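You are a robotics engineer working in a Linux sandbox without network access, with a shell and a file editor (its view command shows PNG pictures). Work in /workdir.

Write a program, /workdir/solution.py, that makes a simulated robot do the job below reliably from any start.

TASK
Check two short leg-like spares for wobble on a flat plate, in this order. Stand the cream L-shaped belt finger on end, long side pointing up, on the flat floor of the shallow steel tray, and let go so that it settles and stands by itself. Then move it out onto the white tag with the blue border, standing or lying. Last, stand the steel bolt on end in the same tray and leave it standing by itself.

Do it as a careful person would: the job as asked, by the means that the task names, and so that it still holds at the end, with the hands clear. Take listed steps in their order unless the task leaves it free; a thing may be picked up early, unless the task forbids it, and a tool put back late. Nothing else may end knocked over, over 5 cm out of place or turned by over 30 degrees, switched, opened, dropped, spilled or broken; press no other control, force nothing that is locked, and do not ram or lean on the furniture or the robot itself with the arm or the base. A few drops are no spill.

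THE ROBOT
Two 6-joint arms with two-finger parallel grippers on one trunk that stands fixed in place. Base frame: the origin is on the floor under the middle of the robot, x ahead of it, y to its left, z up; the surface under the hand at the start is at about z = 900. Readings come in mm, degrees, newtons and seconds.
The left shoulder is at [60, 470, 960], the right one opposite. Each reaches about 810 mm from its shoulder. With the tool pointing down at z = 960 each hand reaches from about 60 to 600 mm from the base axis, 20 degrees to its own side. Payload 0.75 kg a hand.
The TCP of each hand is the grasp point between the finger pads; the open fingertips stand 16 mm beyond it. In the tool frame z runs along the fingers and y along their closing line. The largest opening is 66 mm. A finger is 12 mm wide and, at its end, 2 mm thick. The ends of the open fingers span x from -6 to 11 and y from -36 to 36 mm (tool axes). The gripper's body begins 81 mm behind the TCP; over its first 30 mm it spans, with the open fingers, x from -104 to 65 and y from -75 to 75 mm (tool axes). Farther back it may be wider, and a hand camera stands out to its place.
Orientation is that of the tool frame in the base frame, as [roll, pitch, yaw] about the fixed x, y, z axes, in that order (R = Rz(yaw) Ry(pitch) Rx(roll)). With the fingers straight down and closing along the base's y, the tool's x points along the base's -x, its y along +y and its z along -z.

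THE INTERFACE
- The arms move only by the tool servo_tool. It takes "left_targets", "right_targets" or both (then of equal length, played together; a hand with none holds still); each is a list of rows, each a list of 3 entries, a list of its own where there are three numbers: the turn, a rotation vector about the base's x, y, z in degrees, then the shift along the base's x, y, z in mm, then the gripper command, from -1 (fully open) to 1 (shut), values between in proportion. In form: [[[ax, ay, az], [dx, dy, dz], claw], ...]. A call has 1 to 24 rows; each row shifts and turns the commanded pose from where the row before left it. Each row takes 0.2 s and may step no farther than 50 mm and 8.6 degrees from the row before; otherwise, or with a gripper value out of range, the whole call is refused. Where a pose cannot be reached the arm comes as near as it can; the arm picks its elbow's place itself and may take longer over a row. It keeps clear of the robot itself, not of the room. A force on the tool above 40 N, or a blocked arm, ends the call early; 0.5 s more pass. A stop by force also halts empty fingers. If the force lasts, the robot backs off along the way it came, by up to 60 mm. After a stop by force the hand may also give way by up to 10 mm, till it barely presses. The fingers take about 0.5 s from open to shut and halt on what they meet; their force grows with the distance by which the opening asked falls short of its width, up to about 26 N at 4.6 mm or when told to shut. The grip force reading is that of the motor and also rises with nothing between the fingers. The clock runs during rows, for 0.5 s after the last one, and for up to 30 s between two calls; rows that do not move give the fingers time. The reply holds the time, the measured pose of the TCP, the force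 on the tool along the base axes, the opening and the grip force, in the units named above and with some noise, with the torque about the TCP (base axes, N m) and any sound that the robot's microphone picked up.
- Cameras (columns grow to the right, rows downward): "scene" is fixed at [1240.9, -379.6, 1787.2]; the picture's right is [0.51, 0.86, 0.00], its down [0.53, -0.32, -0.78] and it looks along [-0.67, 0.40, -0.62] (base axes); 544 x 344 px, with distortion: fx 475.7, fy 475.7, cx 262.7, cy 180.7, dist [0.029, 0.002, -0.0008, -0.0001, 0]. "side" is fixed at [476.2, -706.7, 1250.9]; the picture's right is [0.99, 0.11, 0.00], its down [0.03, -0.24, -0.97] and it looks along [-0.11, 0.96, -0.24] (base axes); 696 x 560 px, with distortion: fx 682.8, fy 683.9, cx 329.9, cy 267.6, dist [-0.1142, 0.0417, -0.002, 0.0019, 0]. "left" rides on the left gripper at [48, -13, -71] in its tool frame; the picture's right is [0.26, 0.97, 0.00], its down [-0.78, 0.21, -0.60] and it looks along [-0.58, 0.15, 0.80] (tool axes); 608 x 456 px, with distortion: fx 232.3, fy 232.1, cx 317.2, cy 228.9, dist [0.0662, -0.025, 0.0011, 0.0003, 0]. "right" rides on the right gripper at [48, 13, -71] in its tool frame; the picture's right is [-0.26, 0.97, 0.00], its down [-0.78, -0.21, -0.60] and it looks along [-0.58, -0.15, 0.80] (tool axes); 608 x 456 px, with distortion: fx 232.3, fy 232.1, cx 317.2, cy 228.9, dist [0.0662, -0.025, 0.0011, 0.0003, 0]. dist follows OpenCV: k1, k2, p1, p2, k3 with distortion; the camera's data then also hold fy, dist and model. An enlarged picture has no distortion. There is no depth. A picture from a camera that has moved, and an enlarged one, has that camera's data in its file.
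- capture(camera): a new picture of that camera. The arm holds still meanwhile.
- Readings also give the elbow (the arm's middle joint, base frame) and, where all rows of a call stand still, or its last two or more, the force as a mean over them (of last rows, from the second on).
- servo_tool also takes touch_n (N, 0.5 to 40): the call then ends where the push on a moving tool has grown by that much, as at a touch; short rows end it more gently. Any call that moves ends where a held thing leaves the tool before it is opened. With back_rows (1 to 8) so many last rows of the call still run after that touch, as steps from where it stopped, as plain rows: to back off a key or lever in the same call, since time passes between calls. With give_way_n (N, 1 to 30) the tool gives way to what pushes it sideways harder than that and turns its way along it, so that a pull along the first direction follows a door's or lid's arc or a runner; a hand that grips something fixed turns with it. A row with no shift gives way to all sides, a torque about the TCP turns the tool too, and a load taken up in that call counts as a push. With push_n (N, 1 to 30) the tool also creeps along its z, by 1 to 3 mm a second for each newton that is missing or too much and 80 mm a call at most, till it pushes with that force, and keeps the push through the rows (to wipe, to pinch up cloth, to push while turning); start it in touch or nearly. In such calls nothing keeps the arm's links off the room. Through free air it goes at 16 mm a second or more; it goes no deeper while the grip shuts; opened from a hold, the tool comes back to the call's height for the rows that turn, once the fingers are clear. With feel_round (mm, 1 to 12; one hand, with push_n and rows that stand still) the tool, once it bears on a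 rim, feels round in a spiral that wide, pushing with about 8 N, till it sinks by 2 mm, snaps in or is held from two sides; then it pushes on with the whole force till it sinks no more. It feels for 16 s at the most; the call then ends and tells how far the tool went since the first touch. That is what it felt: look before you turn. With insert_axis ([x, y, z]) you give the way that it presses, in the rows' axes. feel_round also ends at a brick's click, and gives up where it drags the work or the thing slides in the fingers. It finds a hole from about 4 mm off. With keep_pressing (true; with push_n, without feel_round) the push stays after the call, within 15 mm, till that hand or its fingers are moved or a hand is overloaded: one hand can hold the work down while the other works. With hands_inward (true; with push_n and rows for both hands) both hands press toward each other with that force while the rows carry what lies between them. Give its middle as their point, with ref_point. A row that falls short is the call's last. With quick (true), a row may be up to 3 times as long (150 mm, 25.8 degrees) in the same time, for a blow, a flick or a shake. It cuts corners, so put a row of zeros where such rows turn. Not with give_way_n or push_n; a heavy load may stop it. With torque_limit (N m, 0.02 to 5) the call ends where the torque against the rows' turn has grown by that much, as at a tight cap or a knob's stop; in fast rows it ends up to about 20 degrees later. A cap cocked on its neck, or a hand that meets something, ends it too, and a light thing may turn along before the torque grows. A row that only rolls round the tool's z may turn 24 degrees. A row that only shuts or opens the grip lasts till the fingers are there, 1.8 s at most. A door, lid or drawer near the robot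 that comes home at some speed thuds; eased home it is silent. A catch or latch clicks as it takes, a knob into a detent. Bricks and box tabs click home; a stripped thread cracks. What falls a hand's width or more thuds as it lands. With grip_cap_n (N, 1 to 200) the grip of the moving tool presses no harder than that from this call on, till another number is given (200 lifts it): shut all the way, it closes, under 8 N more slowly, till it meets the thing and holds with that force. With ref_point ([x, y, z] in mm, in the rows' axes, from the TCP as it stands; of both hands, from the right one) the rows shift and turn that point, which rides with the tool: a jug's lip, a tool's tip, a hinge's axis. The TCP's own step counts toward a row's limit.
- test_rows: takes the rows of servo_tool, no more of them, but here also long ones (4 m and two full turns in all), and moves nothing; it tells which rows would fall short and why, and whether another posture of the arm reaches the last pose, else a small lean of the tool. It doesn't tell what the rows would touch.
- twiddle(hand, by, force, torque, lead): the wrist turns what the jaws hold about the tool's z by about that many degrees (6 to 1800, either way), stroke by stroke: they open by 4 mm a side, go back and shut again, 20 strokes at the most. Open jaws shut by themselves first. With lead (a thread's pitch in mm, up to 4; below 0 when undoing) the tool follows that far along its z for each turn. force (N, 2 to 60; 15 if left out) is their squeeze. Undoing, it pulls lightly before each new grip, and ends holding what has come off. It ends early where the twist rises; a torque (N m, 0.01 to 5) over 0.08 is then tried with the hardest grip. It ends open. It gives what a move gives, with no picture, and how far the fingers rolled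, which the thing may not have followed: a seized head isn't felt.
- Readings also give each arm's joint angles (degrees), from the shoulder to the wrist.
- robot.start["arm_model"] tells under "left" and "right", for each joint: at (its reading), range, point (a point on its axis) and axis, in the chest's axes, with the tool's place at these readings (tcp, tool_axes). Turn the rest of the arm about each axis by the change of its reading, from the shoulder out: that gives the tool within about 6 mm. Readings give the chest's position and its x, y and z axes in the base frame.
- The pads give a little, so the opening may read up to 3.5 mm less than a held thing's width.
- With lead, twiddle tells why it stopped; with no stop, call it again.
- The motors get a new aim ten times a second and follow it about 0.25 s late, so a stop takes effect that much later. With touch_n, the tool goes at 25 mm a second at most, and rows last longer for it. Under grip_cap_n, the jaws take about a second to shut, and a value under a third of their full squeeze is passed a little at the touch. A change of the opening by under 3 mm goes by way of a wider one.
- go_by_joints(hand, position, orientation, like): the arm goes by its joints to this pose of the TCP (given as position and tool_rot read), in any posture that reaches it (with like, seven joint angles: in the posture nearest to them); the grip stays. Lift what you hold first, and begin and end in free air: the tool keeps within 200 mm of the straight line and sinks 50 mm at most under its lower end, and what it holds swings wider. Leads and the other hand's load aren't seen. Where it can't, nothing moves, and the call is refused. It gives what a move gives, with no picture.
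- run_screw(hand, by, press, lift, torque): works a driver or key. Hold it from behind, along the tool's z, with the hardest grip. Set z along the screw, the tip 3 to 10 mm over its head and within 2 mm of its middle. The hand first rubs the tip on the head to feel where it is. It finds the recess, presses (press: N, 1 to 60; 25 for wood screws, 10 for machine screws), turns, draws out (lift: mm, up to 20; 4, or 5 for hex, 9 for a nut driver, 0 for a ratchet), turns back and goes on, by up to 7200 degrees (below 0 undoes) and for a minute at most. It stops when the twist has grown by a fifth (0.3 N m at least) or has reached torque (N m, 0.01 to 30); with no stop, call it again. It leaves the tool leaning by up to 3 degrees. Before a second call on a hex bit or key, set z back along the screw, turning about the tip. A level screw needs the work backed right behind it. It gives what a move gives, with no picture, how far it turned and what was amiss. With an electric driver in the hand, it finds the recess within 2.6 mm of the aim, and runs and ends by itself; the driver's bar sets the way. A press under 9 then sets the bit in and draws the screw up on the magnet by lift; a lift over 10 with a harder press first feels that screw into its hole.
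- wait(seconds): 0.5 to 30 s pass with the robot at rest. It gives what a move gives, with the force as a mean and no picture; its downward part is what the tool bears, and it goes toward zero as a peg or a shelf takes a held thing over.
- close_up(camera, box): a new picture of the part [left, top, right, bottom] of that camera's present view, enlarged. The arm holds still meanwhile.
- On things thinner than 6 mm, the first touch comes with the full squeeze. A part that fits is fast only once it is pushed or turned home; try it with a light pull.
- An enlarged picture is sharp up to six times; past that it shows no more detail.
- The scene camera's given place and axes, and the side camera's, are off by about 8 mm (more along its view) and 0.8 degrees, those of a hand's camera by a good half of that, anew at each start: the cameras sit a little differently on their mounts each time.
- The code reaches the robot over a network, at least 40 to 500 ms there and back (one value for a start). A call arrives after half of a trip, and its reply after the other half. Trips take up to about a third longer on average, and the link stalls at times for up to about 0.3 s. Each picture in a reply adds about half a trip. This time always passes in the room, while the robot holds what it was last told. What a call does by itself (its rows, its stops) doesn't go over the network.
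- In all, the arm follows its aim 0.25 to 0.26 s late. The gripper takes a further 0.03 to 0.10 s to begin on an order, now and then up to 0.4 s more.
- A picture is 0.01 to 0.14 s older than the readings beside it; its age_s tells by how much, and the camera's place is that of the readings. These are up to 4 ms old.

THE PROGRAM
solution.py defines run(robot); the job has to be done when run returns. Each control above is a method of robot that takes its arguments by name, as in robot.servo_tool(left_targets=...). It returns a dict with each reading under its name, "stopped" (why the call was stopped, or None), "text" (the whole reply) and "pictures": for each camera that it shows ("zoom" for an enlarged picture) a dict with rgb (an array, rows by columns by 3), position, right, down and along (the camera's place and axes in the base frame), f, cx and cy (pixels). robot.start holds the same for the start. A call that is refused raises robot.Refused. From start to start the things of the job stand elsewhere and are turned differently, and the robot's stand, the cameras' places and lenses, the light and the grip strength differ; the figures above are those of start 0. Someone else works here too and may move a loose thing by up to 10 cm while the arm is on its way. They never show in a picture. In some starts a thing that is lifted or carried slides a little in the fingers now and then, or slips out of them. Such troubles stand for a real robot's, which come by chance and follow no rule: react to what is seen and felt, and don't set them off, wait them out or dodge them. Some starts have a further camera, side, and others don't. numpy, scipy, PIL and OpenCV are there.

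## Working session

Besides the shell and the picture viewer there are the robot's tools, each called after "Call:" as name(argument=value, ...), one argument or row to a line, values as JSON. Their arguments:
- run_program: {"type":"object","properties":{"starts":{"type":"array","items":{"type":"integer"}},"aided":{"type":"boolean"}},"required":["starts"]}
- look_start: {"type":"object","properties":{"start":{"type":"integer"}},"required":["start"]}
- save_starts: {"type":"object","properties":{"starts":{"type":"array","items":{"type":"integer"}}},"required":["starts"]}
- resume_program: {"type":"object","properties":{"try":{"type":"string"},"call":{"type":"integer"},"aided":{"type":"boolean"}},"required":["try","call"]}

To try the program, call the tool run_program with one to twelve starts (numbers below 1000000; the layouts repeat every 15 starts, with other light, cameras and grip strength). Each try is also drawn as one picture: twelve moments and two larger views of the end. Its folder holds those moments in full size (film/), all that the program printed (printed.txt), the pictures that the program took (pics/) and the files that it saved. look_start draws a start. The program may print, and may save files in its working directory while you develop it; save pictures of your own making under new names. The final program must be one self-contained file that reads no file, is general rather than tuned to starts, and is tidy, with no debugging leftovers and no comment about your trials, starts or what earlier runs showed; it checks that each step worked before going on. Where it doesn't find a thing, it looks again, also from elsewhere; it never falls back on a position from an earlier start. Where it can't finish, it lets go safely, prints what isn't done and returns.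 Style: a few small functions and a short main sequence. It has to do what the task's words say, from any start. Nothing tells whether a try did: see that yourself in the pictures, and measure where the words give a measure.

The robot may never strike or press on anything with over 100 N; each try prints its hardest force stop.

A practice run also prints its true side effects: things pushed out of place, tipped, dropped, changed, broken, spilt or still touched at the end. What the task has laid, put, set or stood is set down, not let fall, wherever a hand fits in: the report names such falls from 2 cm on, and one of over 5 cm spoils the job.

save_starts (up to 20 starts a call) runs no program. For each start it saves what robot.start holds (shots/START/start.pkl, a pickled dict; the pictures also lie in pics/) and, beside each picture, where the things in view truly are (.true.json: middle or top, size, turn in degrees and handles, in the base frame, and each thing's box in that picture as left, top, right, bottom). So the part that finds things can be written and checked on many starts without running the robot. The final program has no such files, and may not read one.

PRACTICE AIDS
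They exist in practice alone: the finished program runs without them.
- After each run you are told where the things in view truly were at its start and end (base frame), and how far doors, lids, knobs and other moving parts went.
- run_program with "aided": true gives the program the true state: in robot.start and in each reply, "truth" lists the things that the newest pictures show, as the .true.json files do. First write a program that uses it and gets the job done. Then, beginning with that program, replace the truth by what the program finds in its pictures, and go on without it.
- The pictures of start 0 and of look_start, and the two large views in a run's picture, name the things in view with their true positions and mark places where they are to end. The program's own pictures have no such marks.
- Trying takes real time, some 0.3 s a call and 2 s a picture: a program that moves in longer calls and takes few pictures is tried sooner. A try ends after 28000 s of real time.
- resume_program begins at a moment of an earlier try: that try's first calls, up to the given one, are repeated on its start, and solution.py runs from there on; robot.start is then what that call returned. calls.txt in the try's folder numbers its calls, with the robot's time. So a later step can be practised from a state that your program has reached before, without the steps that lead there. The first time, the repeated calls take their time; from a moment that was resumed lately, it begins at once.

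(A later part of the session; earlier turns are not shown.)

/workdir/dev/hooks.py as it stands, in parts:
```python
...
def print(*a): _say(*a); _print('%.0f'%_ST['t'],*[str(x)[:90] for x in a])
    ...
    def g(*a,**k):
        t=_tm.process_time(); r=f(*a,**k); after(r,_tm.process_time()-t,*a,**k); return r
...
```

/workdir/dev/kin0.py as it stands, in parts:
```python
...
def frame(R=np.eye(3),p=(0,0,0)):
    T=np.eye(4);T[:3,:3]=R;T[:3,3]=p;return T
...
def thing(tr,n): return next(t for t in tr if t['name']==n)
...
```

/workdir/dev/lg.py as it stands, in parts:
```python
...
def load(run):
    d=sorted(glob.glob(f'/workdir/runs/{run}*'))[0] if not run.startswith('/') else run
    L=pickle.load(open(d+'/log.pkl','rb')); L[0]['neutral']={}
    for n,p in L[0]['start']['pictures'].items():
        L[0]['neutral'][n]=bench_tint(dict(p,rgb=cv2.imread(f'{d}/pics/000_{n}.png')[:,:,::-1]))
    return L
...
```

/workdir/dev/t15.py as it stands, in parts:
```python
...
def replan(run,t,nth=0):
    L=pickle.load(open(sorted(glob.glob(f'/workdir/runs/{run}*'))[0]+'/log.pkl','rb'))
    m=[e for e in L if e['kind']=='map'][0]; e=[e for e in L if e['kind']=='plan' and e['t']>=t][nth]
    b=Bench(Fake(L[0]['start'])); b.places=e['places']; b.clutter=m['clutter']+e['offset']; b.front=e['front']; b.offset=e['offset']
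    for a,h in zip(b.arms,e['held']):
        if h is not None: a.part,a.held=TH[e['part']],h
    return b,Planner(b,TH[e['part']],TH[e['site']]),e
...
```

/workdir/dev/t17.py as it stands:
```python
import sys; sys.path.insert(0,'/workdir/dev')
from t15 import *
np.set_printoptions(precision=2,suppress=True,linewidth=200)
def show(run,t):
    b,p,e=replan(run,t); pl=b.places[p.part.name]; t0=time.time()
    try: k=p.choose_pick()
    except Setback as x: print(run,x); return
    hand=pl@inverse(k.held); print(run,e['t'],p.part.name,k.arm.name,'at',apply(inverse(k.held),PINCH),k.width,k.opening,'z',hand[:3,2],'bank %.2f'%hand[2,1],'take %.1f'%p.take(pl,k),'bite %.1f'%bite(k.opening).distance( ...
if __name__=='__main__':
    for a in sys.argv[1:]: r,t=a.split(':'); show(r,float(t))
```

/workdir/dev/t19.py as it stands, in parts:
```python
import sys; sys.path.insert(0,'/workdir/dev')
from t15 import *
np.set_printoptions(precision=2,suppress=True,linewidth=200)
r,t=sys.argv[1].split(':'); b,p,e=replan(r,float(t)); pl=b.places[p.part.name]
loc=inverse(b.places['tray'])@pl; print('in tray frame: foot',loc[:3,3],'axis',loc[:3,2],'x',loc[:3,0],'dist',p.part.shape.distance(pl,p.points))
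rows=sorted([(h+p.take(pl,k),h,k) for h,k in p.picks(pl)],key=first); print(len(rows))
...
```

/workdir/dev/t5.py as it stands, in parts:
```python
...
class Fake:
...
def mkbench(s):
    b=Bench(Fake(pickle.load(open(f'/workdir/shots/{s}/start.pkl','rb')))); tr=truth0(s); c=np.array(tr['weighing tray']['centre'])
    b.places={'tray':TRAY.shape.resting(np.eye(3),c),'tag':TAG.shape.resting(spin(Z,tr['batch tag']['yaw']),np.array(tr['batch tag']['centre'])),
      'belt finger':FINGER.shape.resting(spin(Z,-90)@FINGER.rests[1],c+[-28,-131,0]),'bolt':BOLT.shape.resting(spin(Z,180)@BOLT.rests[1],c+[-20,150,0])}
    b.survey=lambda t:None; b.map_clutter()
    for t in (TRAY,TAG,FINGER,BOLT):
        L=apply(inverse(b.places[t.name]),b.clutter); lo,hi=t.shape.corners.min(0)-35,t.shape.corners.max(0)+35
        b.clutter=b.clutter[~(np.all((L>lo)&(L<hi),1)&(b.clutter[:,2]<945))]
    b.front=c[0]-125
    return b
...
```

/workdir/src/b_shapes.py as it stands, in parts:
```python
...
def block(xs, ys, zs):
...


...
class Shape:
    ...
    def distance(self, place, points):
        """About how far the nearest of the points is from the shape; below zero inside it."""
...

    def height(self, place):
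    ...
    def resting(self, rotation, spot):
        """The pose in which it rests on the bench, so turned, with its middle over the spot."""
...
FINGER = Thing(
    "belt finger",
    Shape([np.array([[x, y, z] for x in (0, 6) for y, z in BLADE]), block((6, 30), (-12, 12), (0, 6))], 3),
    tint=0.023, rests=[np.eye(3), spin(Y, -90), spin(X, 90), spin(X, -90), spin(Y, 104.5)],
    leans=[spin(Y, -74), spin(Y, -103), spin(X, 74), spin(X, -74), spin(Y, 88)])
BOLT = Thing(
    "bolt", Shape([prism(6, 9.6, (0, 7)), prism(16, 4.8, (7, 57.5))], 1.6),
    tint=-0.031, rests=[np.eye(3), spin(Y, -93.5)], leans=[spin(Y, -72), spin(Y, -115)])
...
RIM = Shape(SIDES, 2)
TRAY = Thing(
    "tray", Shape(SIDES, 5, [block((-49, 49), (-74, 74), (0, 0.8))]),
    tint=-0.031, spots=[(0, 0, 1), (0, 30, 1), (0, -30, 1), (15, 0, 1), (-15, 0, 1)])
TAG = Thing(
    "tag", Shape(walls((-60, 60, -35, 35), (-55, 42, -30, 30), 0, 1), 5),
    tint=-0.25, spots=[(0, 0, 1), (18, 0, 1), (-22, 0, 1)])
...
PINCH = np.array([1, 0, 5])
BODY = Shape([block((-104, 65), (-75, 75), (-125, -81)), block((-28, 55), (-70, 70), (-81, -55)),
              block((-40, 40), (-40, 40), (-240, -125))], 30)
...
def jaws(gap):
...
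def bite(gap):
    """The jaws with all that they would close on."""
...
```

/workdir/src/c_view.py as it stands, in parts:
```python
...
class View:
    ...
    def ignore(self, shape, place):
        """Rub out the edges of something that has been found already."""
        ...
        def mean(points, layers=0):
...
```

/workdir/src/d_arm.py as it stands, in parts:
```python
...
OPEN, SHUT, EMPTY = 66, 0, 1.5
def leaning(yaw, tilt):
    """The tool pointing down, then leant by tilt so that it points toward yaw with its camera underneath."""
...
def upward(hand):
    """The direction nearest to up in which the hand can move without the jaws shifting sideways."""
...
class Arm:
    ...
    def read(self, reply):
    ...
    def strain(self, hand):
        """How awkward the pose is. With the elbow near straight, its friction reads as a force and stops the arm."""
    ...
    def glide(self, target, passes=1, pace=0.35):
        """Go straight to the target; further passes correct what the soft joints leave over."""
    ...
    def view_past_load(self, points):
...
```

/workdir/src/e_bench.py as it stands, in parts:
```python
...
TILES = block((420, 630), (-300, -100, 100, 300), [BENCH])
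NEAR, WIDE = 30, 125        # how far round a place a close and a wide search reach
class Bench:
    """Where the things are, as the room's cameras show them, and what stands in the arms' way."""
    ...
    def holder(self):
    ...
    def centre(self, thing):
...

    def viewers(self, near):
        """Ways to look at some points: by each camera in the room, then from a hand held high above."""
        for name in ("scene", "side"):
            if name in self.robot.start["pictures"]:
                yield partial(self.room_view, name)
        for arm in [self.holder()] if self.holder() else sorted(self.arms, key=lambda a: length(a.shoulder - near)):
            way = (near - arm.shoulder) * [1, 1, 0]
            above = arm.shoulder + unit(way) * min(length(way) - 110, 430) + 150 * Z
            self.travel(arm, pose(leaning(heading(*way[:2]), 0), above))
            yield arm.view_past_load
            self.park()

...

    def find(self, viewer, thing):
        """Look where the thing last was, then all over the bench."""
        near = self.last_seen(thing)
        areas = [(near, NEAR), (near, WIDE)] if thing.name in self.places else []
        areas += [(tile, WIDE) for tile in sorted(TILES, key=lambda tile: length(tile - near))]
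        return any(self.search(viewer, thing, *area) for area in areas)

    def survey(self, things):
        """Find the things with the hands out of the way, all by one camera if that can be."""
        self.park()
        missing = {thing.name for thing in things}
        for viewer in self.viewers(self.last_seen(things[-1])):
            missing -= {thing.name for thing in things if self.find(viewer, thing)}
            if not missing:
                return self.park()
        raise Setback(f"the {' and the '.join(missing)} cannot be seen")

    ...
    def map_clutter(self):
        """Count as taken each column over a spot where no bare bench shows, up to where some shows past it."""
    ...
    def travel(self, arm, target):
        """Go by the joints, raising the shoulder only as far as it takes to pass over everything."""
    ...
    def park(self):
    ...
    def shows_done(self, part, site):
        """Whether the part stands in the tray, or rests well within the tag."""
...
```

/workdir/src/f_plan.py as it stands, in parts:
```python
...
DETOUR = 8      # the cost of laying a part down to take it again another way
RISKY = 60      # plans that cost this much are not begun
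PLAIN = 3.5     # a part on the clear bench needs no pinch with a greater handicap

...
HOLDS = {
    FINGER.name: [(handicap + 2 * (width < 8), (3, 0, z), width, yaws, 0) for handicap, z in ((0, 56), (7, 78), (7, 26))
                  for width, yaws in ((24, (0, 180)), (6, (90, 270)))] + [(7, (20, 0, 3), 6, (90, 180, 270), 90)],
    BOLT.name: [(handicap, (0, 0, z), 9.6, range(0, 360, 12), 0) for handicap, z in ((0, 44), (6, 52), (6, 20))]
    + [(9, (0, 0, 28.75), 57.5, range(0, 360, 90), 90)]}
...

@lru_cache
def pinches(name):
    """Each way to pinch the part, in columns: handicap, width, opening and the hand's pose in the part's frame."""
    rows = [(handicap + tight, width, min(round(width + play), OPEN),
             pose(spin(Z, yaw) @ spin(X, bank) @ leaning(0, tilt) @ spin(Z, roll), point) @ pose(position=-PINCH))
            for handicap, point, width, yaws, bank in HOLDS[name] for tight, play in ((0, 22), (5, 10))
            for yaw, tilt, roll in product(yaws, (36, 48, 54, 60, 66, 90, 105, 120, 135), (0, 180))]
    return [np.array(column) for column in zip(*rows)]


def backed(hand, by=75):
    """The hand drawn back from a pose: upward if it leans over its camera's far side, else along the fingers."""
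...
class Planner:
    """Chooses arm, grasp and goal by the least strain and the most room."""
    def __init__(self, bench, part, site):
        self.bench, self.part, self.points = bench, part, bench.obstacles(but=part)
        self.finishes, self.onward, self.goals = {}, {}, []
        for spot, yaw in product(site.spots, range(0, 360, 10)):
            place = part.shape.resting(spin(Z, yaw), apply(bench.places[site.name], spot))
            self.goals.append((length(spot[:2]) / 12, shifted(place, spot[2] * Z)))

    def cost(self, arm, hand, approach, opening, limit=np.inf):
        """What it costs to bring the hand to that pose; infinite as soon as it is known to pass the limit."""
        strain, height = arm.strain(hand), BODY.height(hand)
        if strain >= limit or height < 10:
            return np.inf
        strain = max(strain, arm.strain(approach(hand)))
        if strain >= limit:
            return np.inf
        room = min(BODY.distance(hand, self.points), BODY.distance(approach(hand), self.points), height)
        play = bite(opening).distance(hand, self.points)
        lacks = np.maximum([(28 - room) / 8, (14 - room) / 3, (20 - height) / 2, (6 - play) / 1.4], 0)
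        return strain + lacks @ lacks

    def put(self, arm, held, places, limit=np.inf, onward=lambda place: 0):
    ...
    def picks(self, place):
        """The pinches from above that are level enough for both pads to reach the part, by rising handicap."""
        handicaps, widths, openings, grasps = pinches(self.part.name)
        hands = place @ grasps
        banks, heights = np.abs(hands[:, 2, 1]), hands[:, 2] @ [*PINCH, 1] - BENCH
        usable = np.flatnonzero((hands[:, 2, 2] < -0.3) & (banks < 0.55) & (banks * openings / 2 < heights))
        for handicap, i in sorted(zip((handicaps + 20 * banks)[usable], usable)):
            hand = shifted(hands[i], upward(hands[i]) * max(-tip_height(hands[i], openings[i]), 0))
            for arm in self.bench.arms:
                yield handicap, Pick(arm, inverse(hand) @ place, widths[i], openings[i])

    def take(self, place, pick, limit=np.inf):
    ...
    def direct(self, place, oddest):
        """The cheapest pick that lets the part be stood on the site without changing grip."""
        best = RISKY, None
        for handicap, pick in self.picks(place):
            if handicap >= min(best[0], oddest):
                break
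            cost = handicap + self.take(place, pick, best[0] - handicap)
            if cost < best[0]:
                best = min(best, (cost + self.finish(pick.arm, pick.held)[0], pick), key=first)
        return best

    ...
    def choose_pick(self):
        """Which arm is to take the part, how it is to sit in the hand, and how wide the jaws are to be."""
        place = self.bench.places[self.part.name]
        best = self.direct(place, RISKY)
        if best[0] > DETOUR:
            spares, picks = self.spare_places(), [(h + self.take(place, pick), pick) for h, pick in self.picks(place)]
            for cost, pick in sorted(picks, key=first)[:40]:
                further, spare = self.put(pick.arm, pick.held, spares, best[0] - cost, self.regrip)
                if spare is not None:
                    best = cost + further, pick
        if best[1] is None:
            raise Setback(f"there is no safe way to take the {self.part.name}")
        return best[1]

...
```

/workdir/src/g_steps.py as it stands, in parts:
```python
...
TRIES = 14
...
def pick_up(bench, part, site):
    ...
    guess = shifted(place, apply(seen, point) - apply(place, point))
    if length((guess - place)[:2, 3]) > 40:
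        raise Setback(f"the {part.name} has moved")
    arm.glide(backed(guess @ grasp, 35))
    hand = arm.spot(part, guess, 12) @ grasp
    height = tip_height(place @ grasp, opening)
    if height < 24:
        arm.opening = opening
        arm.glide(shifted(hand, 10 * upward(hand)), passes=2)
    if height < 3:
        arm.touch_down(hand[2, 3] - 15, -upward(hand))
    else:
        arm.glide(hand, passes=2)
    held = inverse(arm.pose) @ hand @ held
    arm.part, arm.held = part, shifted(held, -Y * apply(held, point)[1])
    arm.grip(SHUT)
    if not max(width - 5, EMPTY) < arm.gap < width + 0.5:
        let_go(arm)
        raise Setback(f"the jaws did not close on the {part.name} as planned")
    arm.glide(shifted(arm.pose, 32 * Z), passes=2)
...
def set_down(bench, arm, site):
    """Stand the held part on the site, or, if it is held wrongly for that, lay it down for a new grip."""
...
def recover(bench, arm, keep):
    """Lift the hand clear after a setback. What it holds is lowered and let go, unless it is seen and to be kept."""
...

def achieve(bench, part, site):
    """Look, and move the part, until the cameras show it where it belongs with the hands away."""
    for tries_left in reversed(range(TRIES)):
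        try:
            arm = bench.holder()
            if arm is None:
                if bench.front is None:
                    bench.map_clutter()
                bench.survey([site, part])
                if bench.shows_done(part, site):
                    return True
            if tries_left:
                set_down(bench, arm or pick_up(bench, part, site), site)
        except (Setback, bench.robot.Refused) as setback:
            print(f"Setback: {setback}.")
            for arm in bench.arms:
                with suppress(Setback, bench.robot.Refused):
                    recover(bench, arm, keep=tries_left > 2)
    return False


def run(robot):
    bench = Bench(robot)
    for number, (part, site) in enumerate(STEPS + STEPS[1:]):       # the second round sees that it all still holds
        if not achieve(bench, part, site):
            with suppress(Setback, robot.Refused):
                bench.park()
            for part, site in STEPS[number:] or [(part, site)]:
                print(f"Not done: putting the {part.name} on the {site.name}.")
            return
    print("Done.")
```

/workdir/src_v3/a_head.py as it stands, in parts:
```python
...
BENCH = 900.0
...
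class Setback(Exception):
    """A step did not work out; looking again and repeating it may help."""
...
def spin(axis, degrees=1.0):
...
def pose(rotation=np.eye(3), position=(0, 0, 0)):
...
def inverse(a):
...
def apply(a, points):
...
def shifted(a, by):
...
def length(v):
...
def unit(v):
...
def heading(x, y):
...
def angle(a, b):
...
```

View /workdir/m.png

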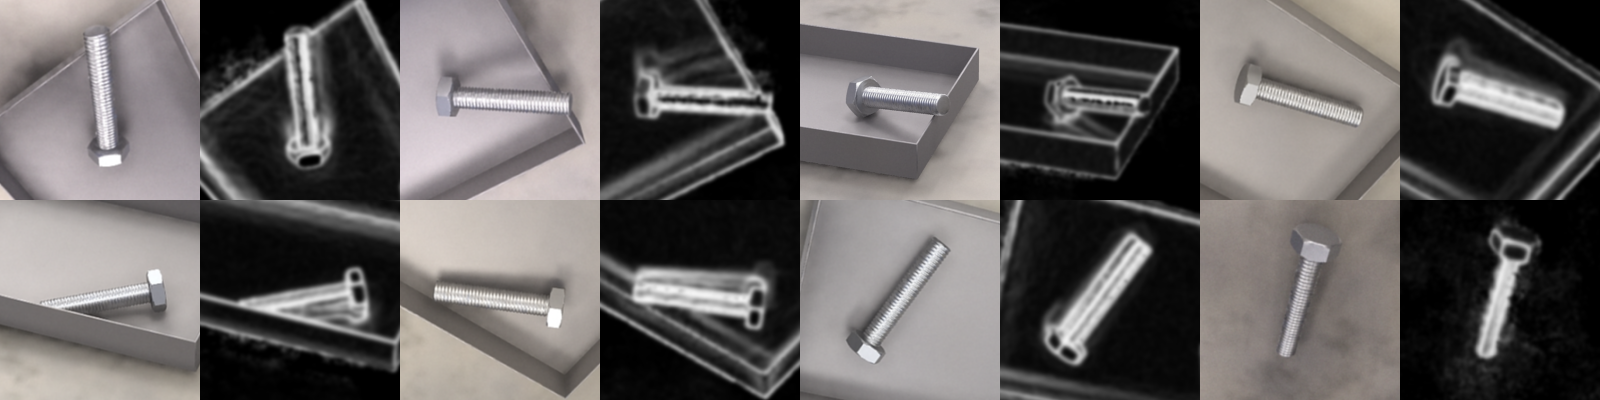

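```bash
cd /workdir && python - <<'E'
def sub(f,a,b):
    s=open(f).read(); assert s.count(a)==1,(f,a,s.count(a)); open(f,'w').write(s.replace(a,b))
f='src/e_bench.py'
s=open(f).read()
a=s.index('    def viewers'); b=s.index('    def find(')
s=s[:a]+'''    def hand_view(self, arm, points):
        """A view from the hand, held high above the first place that it was asked to look at."""
        return arm.view_past_load(points)

    def viewers(self, near, hands_first):
        """Ways to look at some points: by each camera in the room, and from a hand held high above."""
        rooms = [name for name in ("scene", "side") if name in self.robot.start["pictures"]]
        arms = [self.holder()] if self.holder() else sorted(self.arms, key=lambda arm: length(arm.shoulder - near))
        for eye in arms + rooms if hands_first else rooms + arms:
            self.park()
            if eye in rooms:
                yield partial(self.room_view, eye)
            else:
                way = (near - eye.shoulder) * [1, 1, 0]
                above = eye.shoulder + unit(way) * min(length(way) - 110, 430) + 150 * Z
                self.travel(eye, pose(leaning(heading(*way[:2]), 0), above))
                yield eye.view_past_load

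    def last_seen(self, thing):
        return next((self.centre(t) for t in (thing, TRAY) if t.name in self.places), TILES.mean(0))

    def likely(self, thing, place):
        """Whether that is where the thing last was, or a spot where there was nothing to mistake for it."""
        middle, last = apply(place, thing.shape.middle), self.places.get(thing.name)
        if last is not None and length(middle - self.centre(thing)) < 20 and angle(place[:3, 2], last[:3, 2]) < 15:
            return True
        return self.front is not None and middle[0] > self.front and np.all(length(self.clutter - middle) > 30)

    def search(self, viewer, thing, centre, reach, looks=4):
        """Note the thing's pose if it is within reach of the centre; only a close look centred on it counts."""
        shape, side = thing.shape, reach + thing.shape.radius
        view = viewer(centre * [1, 1, 0] + block((-side, side), (-side, side), (BENCH, BENCH + shape.corners.max())))
        if view is None:
            return False
        if thing in (FINGER, BOLT) and TRAY.name in self.places:
            view.screens.append((RIM, self.places[TRAY.name]))
            for site in (TRAY, TAG):
                if site.name in self.places:
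                    view.ignore(site.shape, self.places[site.name])
        fits = view.search(thing, thing.rests, centre, reach)
        if thing.leans and reach == NEAR and self.front is not None:
            fits += [(score - 0.04, place) for score, place in view.search(thing, thing.leans, centre, reach, 4)]
        score, place = max(fits, key=first)
        middle = apply(place, shape.middle)
        if reach == NEAR and length((middle - centre)[:2]) < 20:
            if score < (0.36 if self.likely(thing, place) else 0.46):
                return False
            self.places[thing.name] = place
            return True
        others = [apply(p, shape.middle) for s, p in fits if s > 0.22 and reach == WIDE]
        hints = [middle] + [other for other in others if length(other - middle) > NEAR][:1]
        return score > 0.22 and looks > 1 and any(self.search(viewer, thing, h, NEAR, looks - 1) for h in hints)

'''+s[b:]
s=s.replace('''    def hand_view(self, arm, points):
        """A view from the hand, held high above the first place that it was asked to look at."""
        return arm.view_past_load(points)

''','')
s=s.replace("thing in (FINGER, BOLT) and TRAY","not thing.spots and TRAY")
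s=s.replace('''    def survey(self, things):
        """Find the things with the hands out of the way, all by one camera if that can be."""
        self.park()
        missing = {thing.name for thing in things}
        for viewer in self.viewers(self.last_seen(things[-1])):
''','''    def survey(self, things, hands_first=False):
        """Find the things with the hands out of the way, all by one camera if that can be."""
        missing = {thing.name for thing in things}
        for viewer in self.viewers(self.last_seen(things[-1]), hands_first):
''')
open(f,'w').write(s)

f='src/f_plan.py'
sub(f,'''RISKY = 60      # plans that cost this much are not begun
''','''RISKY = 50      # moves that cost this much are not made
''')
sub(f,'''[(7, (20, 0, 3), 6''','''[(7, (22, 0, 3), 6''')
sub(f,'''@lru_cache
def pinches(name):
    """Each way to pinch the part, in columns: handicap, width, opening and the hand's pose in the part's frame."""
    rows = [(handicap + tight, width, min(round(width + play), OPEN),
             pose(spin(Z, yaw) @ spin(X, bank) @ leaning(0, tilt) @ spin(Z, roll), point) @ pose(position=-PINCH))
            for handicap, point, width, yaws, bank in HOLDS[name] for tight, play in ((0, 22), (5, 10))
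            for yaw, tilt, roll in product(yaws, (36, 48, 54, 60, 66, 90, 105, 120, 135), (0, 180))]
    return [np.array(column) for column in zip(*rows)]
''','''def pinches(part):
    """Each way to pinch the part, in columns: handicap, width, opening and the hand's pose in the part's frame."""
    rows = []
    for handicap, point, width, yaws, bank in HOLDS[part.name]:
        for yaw, tilt, roll in product(yaws, (36, 48, 54, 60, 66, 90, 105, 120, 135), (0, 180)):
            grasp = pose(spin(Z, yaw) @ spin(X, bank) @ leaning(0, tilt) @ spin(Z, roll), point) @ pose(position=-PINCH)
            if jaws(width + 6).distance(grasp, part.shape.points) > 1.5:
                rows += [(handicap + tight, width, min(round(width + play), OPEN), grasp)
                         for tight, play in ((0, 22), (5, 10))]
    return [np.array(column) for column in zip(*rows)]
''')
sub(f,'''        self.finishes, self.onward, self.goals = {}, {}, []
''','''        self.pinches, self.finishes, self.onward, self.goals = pinches(part), {}, {}, []
''')
sub(f,"pinches(self.part.name)","self.pinches")
sub(f,'''        return strain + lacks @ lacks
''','''        cost = strain + lacks @ lacks
        return cost if cost < RISKY else np.inf
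''')
sub(f,'''        best = RISKY, None
''','''        best = 2 * RISKY, None
''')
sub(f,'''self.direct(place, RISKY)''','''self.direct(place, np.inf)''')

f='src/g_steps.py'
sub(f,'''        arm.glide(shifted(hand, 10 * upward(hand)), passes=2)
''','''        arm.glide(shifted(hand, 10 * upward(hand)), passes=2)
        if arm.pose[2, 3] > hand[2, 3] + 18:
            raise Setback(f"something is in the way above the {part.name}")
''')
s=open(f).read()
a=s.index('def achieve'); b=s.index('def run(')
s=s[:a]+'''def achieve(bench, part, site):
    """Look, and move the part, until the cameras show it where it belongs with the hands away."""
    setbacks, astray = 0, False
    for tries_left in reversed(range(TRIES)):
        try:
            if not bench.holder():
                if bench.front is None:
                    bench.map_clutter()
                bench.survey([TRAY, part] if site is TRAY else [TRAY, TAG, part], hands_first=setbacks % 3 == 2)
                if bench.shows_done(part, site) and not (astray and tries_left > 5):
                    return True
            if tries_left:
                arm = bench.holder() or pick_up(bench, part, site)
                astray = True       # should it fall on the site from here on, it is still to be set down properly
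                set_down(bench, arm, site)
                setbacks, astray = 0, False
        except (Setback, bench.robot.Refused) as setback:
            print(f"Setback: {setback}.")
            setbacks += 1
            for arm in bench.arms:
                with suppress(Setback, bench.robot.Refused):
                    recover(bench, arm, keep=tries_left > 2)
    return False


'''+s[b:]
open(f,'w').write(s)
E
sed -i 's/b.survey=lambda t:None/b.survey=lambda *t:None/' dev/t5.py
cat > dev/t22.py <<'E'
import sys; sys.path.insert(0,'/workdir/dev')
from t5 import *
for part in (FINGER,BOLT):
    t=time.time(); h,w,o,g=pinches(part); print(part.name,len(h),'%.1fs'%(time.time()-t))
    from collections import Counter
    print(Counter((float(a),float(b),tuple((G@[*PINCH,1])[:3].round().tolist())) for a,b,G in zip(h[::2],w[::2],g[::2])))
E
python dev/t22.py; timeout 400 python dev/t17.py 015_start60:170 015_start63:125 015_start68:600 017_start123:127
```

```text
belt finger 492 0.0s
Counter({(7.0, 6.0, (22.0, 0.0, 3.0)): 38, (0.0, 24.0, (3.0, 0.0, 56.0)): 36, (2.0, 6.0, (3.0, 0.0, 56.0)): 36, (7.0, 24.0, (3.0, 0.0, 78.0)): 36, (9.0, 6.0, (3.0, 0.0, 78.0)): 36, (7.0, 24.0, (3.0, 0.0, 26.0)): 36, (9.0, 6.0, (3.0, 0.0, 26.0)): 28})
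bolt 2856 0.3s
Counter({(0.0, 9.6, (0.0, 0.0, 44.0)): 540, (6.0, 9.6, (0.0, 0.0, 52.0)): 540, (6.0, 9.6, (0.0, 0.0, 20.0)): 276, (9.0, 57.5, (0.0, 0.0, 29.0)): 72})
015_start60 172.1 belt finger left at [22.  0.  3.] 6 28 z [ 0.45  0.34 -0.82] bank -0.29 take 1.1 bite 29.6 fin inf 9s
015_start63 129.1 belt finger right at [ 7.26  0.   27.15] 24 46 z [ 0.5  -0.06 -0.86] bank 0.01 take 3.2 bite 13.6 fin inf 5s
015_start68 616.3 bolt right at [ 6.34  2.82 19.32] 9.6 20 z [ 0.43 -0.03 -0.9 ] bank -0.41 take 14.9 bite 0.6 fin inf 2s
017_start123 there is no safe way to take the belt finger
```

```bash
cd /workdir && timeout 200 python dev/t19.py 017_start123:127 3; cat > /tmp/q.py <<'E'
import sys; sys.path.insert(0,'/workdir/dev')
from t15 import *
np.set_printoptions(precision=1,suppress=True,linewidth=200)
b,p,e=replan('017_start123',127); pl=b.places[p.part.name]; print(b.centre(FINGER),b.centre(TRAY),b.centre(BOLT),b.front)
for h,k in p.picks(pl):
    hand=pl@inverse(k.held); s=max(k.arm.strain(hand),k.arm.strain(backed(hand)))
    if s<60 and k.opening>20:
        near=p.points[np.argmin([BODY.distance(hand,q[None]) for q in p.points])]
        print(k.arm.name,apply(inverse(k.held),PINCH),'tilt %.0f'%angle(hand[:3,2],-Z),'x',hand[2,0].round(1),'strain %.0f'%s,'h %.0f'%BODY.height(hand),'room %.0f'%BODY.distance(hand,p.points),near,'bite %.0f'%bite(k.opening).distance(hand,p.points))
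E
python /tmp/q.py
```

```text
in tray frame: foot [ -44.06 -110.61   13.49] axis [-0.53  0.85 -0.01] x [-0.85 -0.53 -0.01] dist 13.5854357052051
272
inf h2.5 left [ 3.    1.26 55.97] 6 28 z [-0.44  0.7  -0.57] strain inf bite 0.5 body 4
inf h2.5 right [ 3.    1.26 55.97] 6 28 z [-0.44  0.7  -0.57] strain inf bite 0.5 body 4
inf h2.5 left [ 3.    1.77 55.96] 6 28 z [-0.37  0.58 -0.73] strain inf bite 6.2 body 9
[578.9 -22.9 912.6] [495.4 -98.8 910.1] [476.5  54.1 906.9] 370.43920435588484
```

```bash
cd /workdir && cat > dev/t23.py <<'E'
# share of plausible landing poses on the bench that have a pick
import sys; sys.path.insert(0,'/workdir/dev')
import t5; from t5 import *
import pickle,os
if not os.path.exists('/tmp/benches.pkl'):
    pickle.dump({s:(lambda b:(b.places,b.clutter,b.front))(mkbench(s)) for s in range(15)},open('/tmp/benches.pkl','wb'))
B=pickle.load(open('/tmp/benches.pkl','rb')); st=pickle.load(open('/workdir/shots/0/start.pkl','rb'))
def cases(part,n,leg):
    rng=np.random.default_rng(1)
    while n:
        s=int(rng.integers(15)); b=Bench(Fake(st)); b.places,b.clutter,b.front=dict(B[s][0]),*B[s][1:]
        a,c={'in':(b.centre(part),b.centre(TRAY)),'out':(b.centre(TRAY),b.centre(TAG))}[leg]
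        u=rng.random(); p=a+(c-a)*u+np.append(rng.normal(0,25,2),0); r=int(rng.choice([1,1,2,3,4])) if part is FINGER else 1
        pl=part.shape.resting(spin(Z,rng.uniform(0,360))@part.rests[r],p); b.places[part.name]=pl
        if part.shape.distance(pl,np.vstack([b.clutter,apply(b.places['tray'],RIM.points)]))<0.5: continue
        if leg=='out' and b.shows_done(part,TAG): continue
        n-=1; yield s,u,r,b,pl
def cover(part,leg,n=150):
    out=[]; P=pinches(part); keep=t5.pinches; t5.pinches=lambda p:P
    for s,u,r,b,pl in cases(part,n,leg):
        p=Planner(b,part,TRAY); best=np.inf
        for h,k in p.picks(pl):
            best=min(best,p.take(pl,k,best))
            if best<15: break
        out.append((u,r,best))
    t5.pinches=keep; o=np.array(out); f=np.isfinite(o[:,2])
    return '%s %s: %.2f (first half %.2f, second %.2f; <25: %.2f) by rest '%(part.name,leg,f.mean(),f[o[:,0]<.5].mean(),f[o[:,0]>=.5].mean(),(o[:,2]<25).mean())+' '.join('%.2f'%f[o[:,1]==r].mean() for r in sorted(set(o[:,1])))
if __name__=='__main__':
    print(cover(FINGER,'in')); print(cover(FINGER,'out',300)); print(cover(BOLT,'in'))
E
time timeout 550 python dev/t23.py
```

```text
belt finger in: 1.00 (first half 1.00, second 1.00; <25: 1.00) by rest 1.00 1.00 1.00 1.00
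belt finger out: 0.88 (first half 0.97, second 0.85; <25: 0.86) by rest 0.96 0.84 0.91 0.78
bolt in: 0.99 (first half 1.00, second 0.98; <25: 0.98) by rest 0.99
real	1m11.757s
user	1m11.509s
sys	0m0.537s
```

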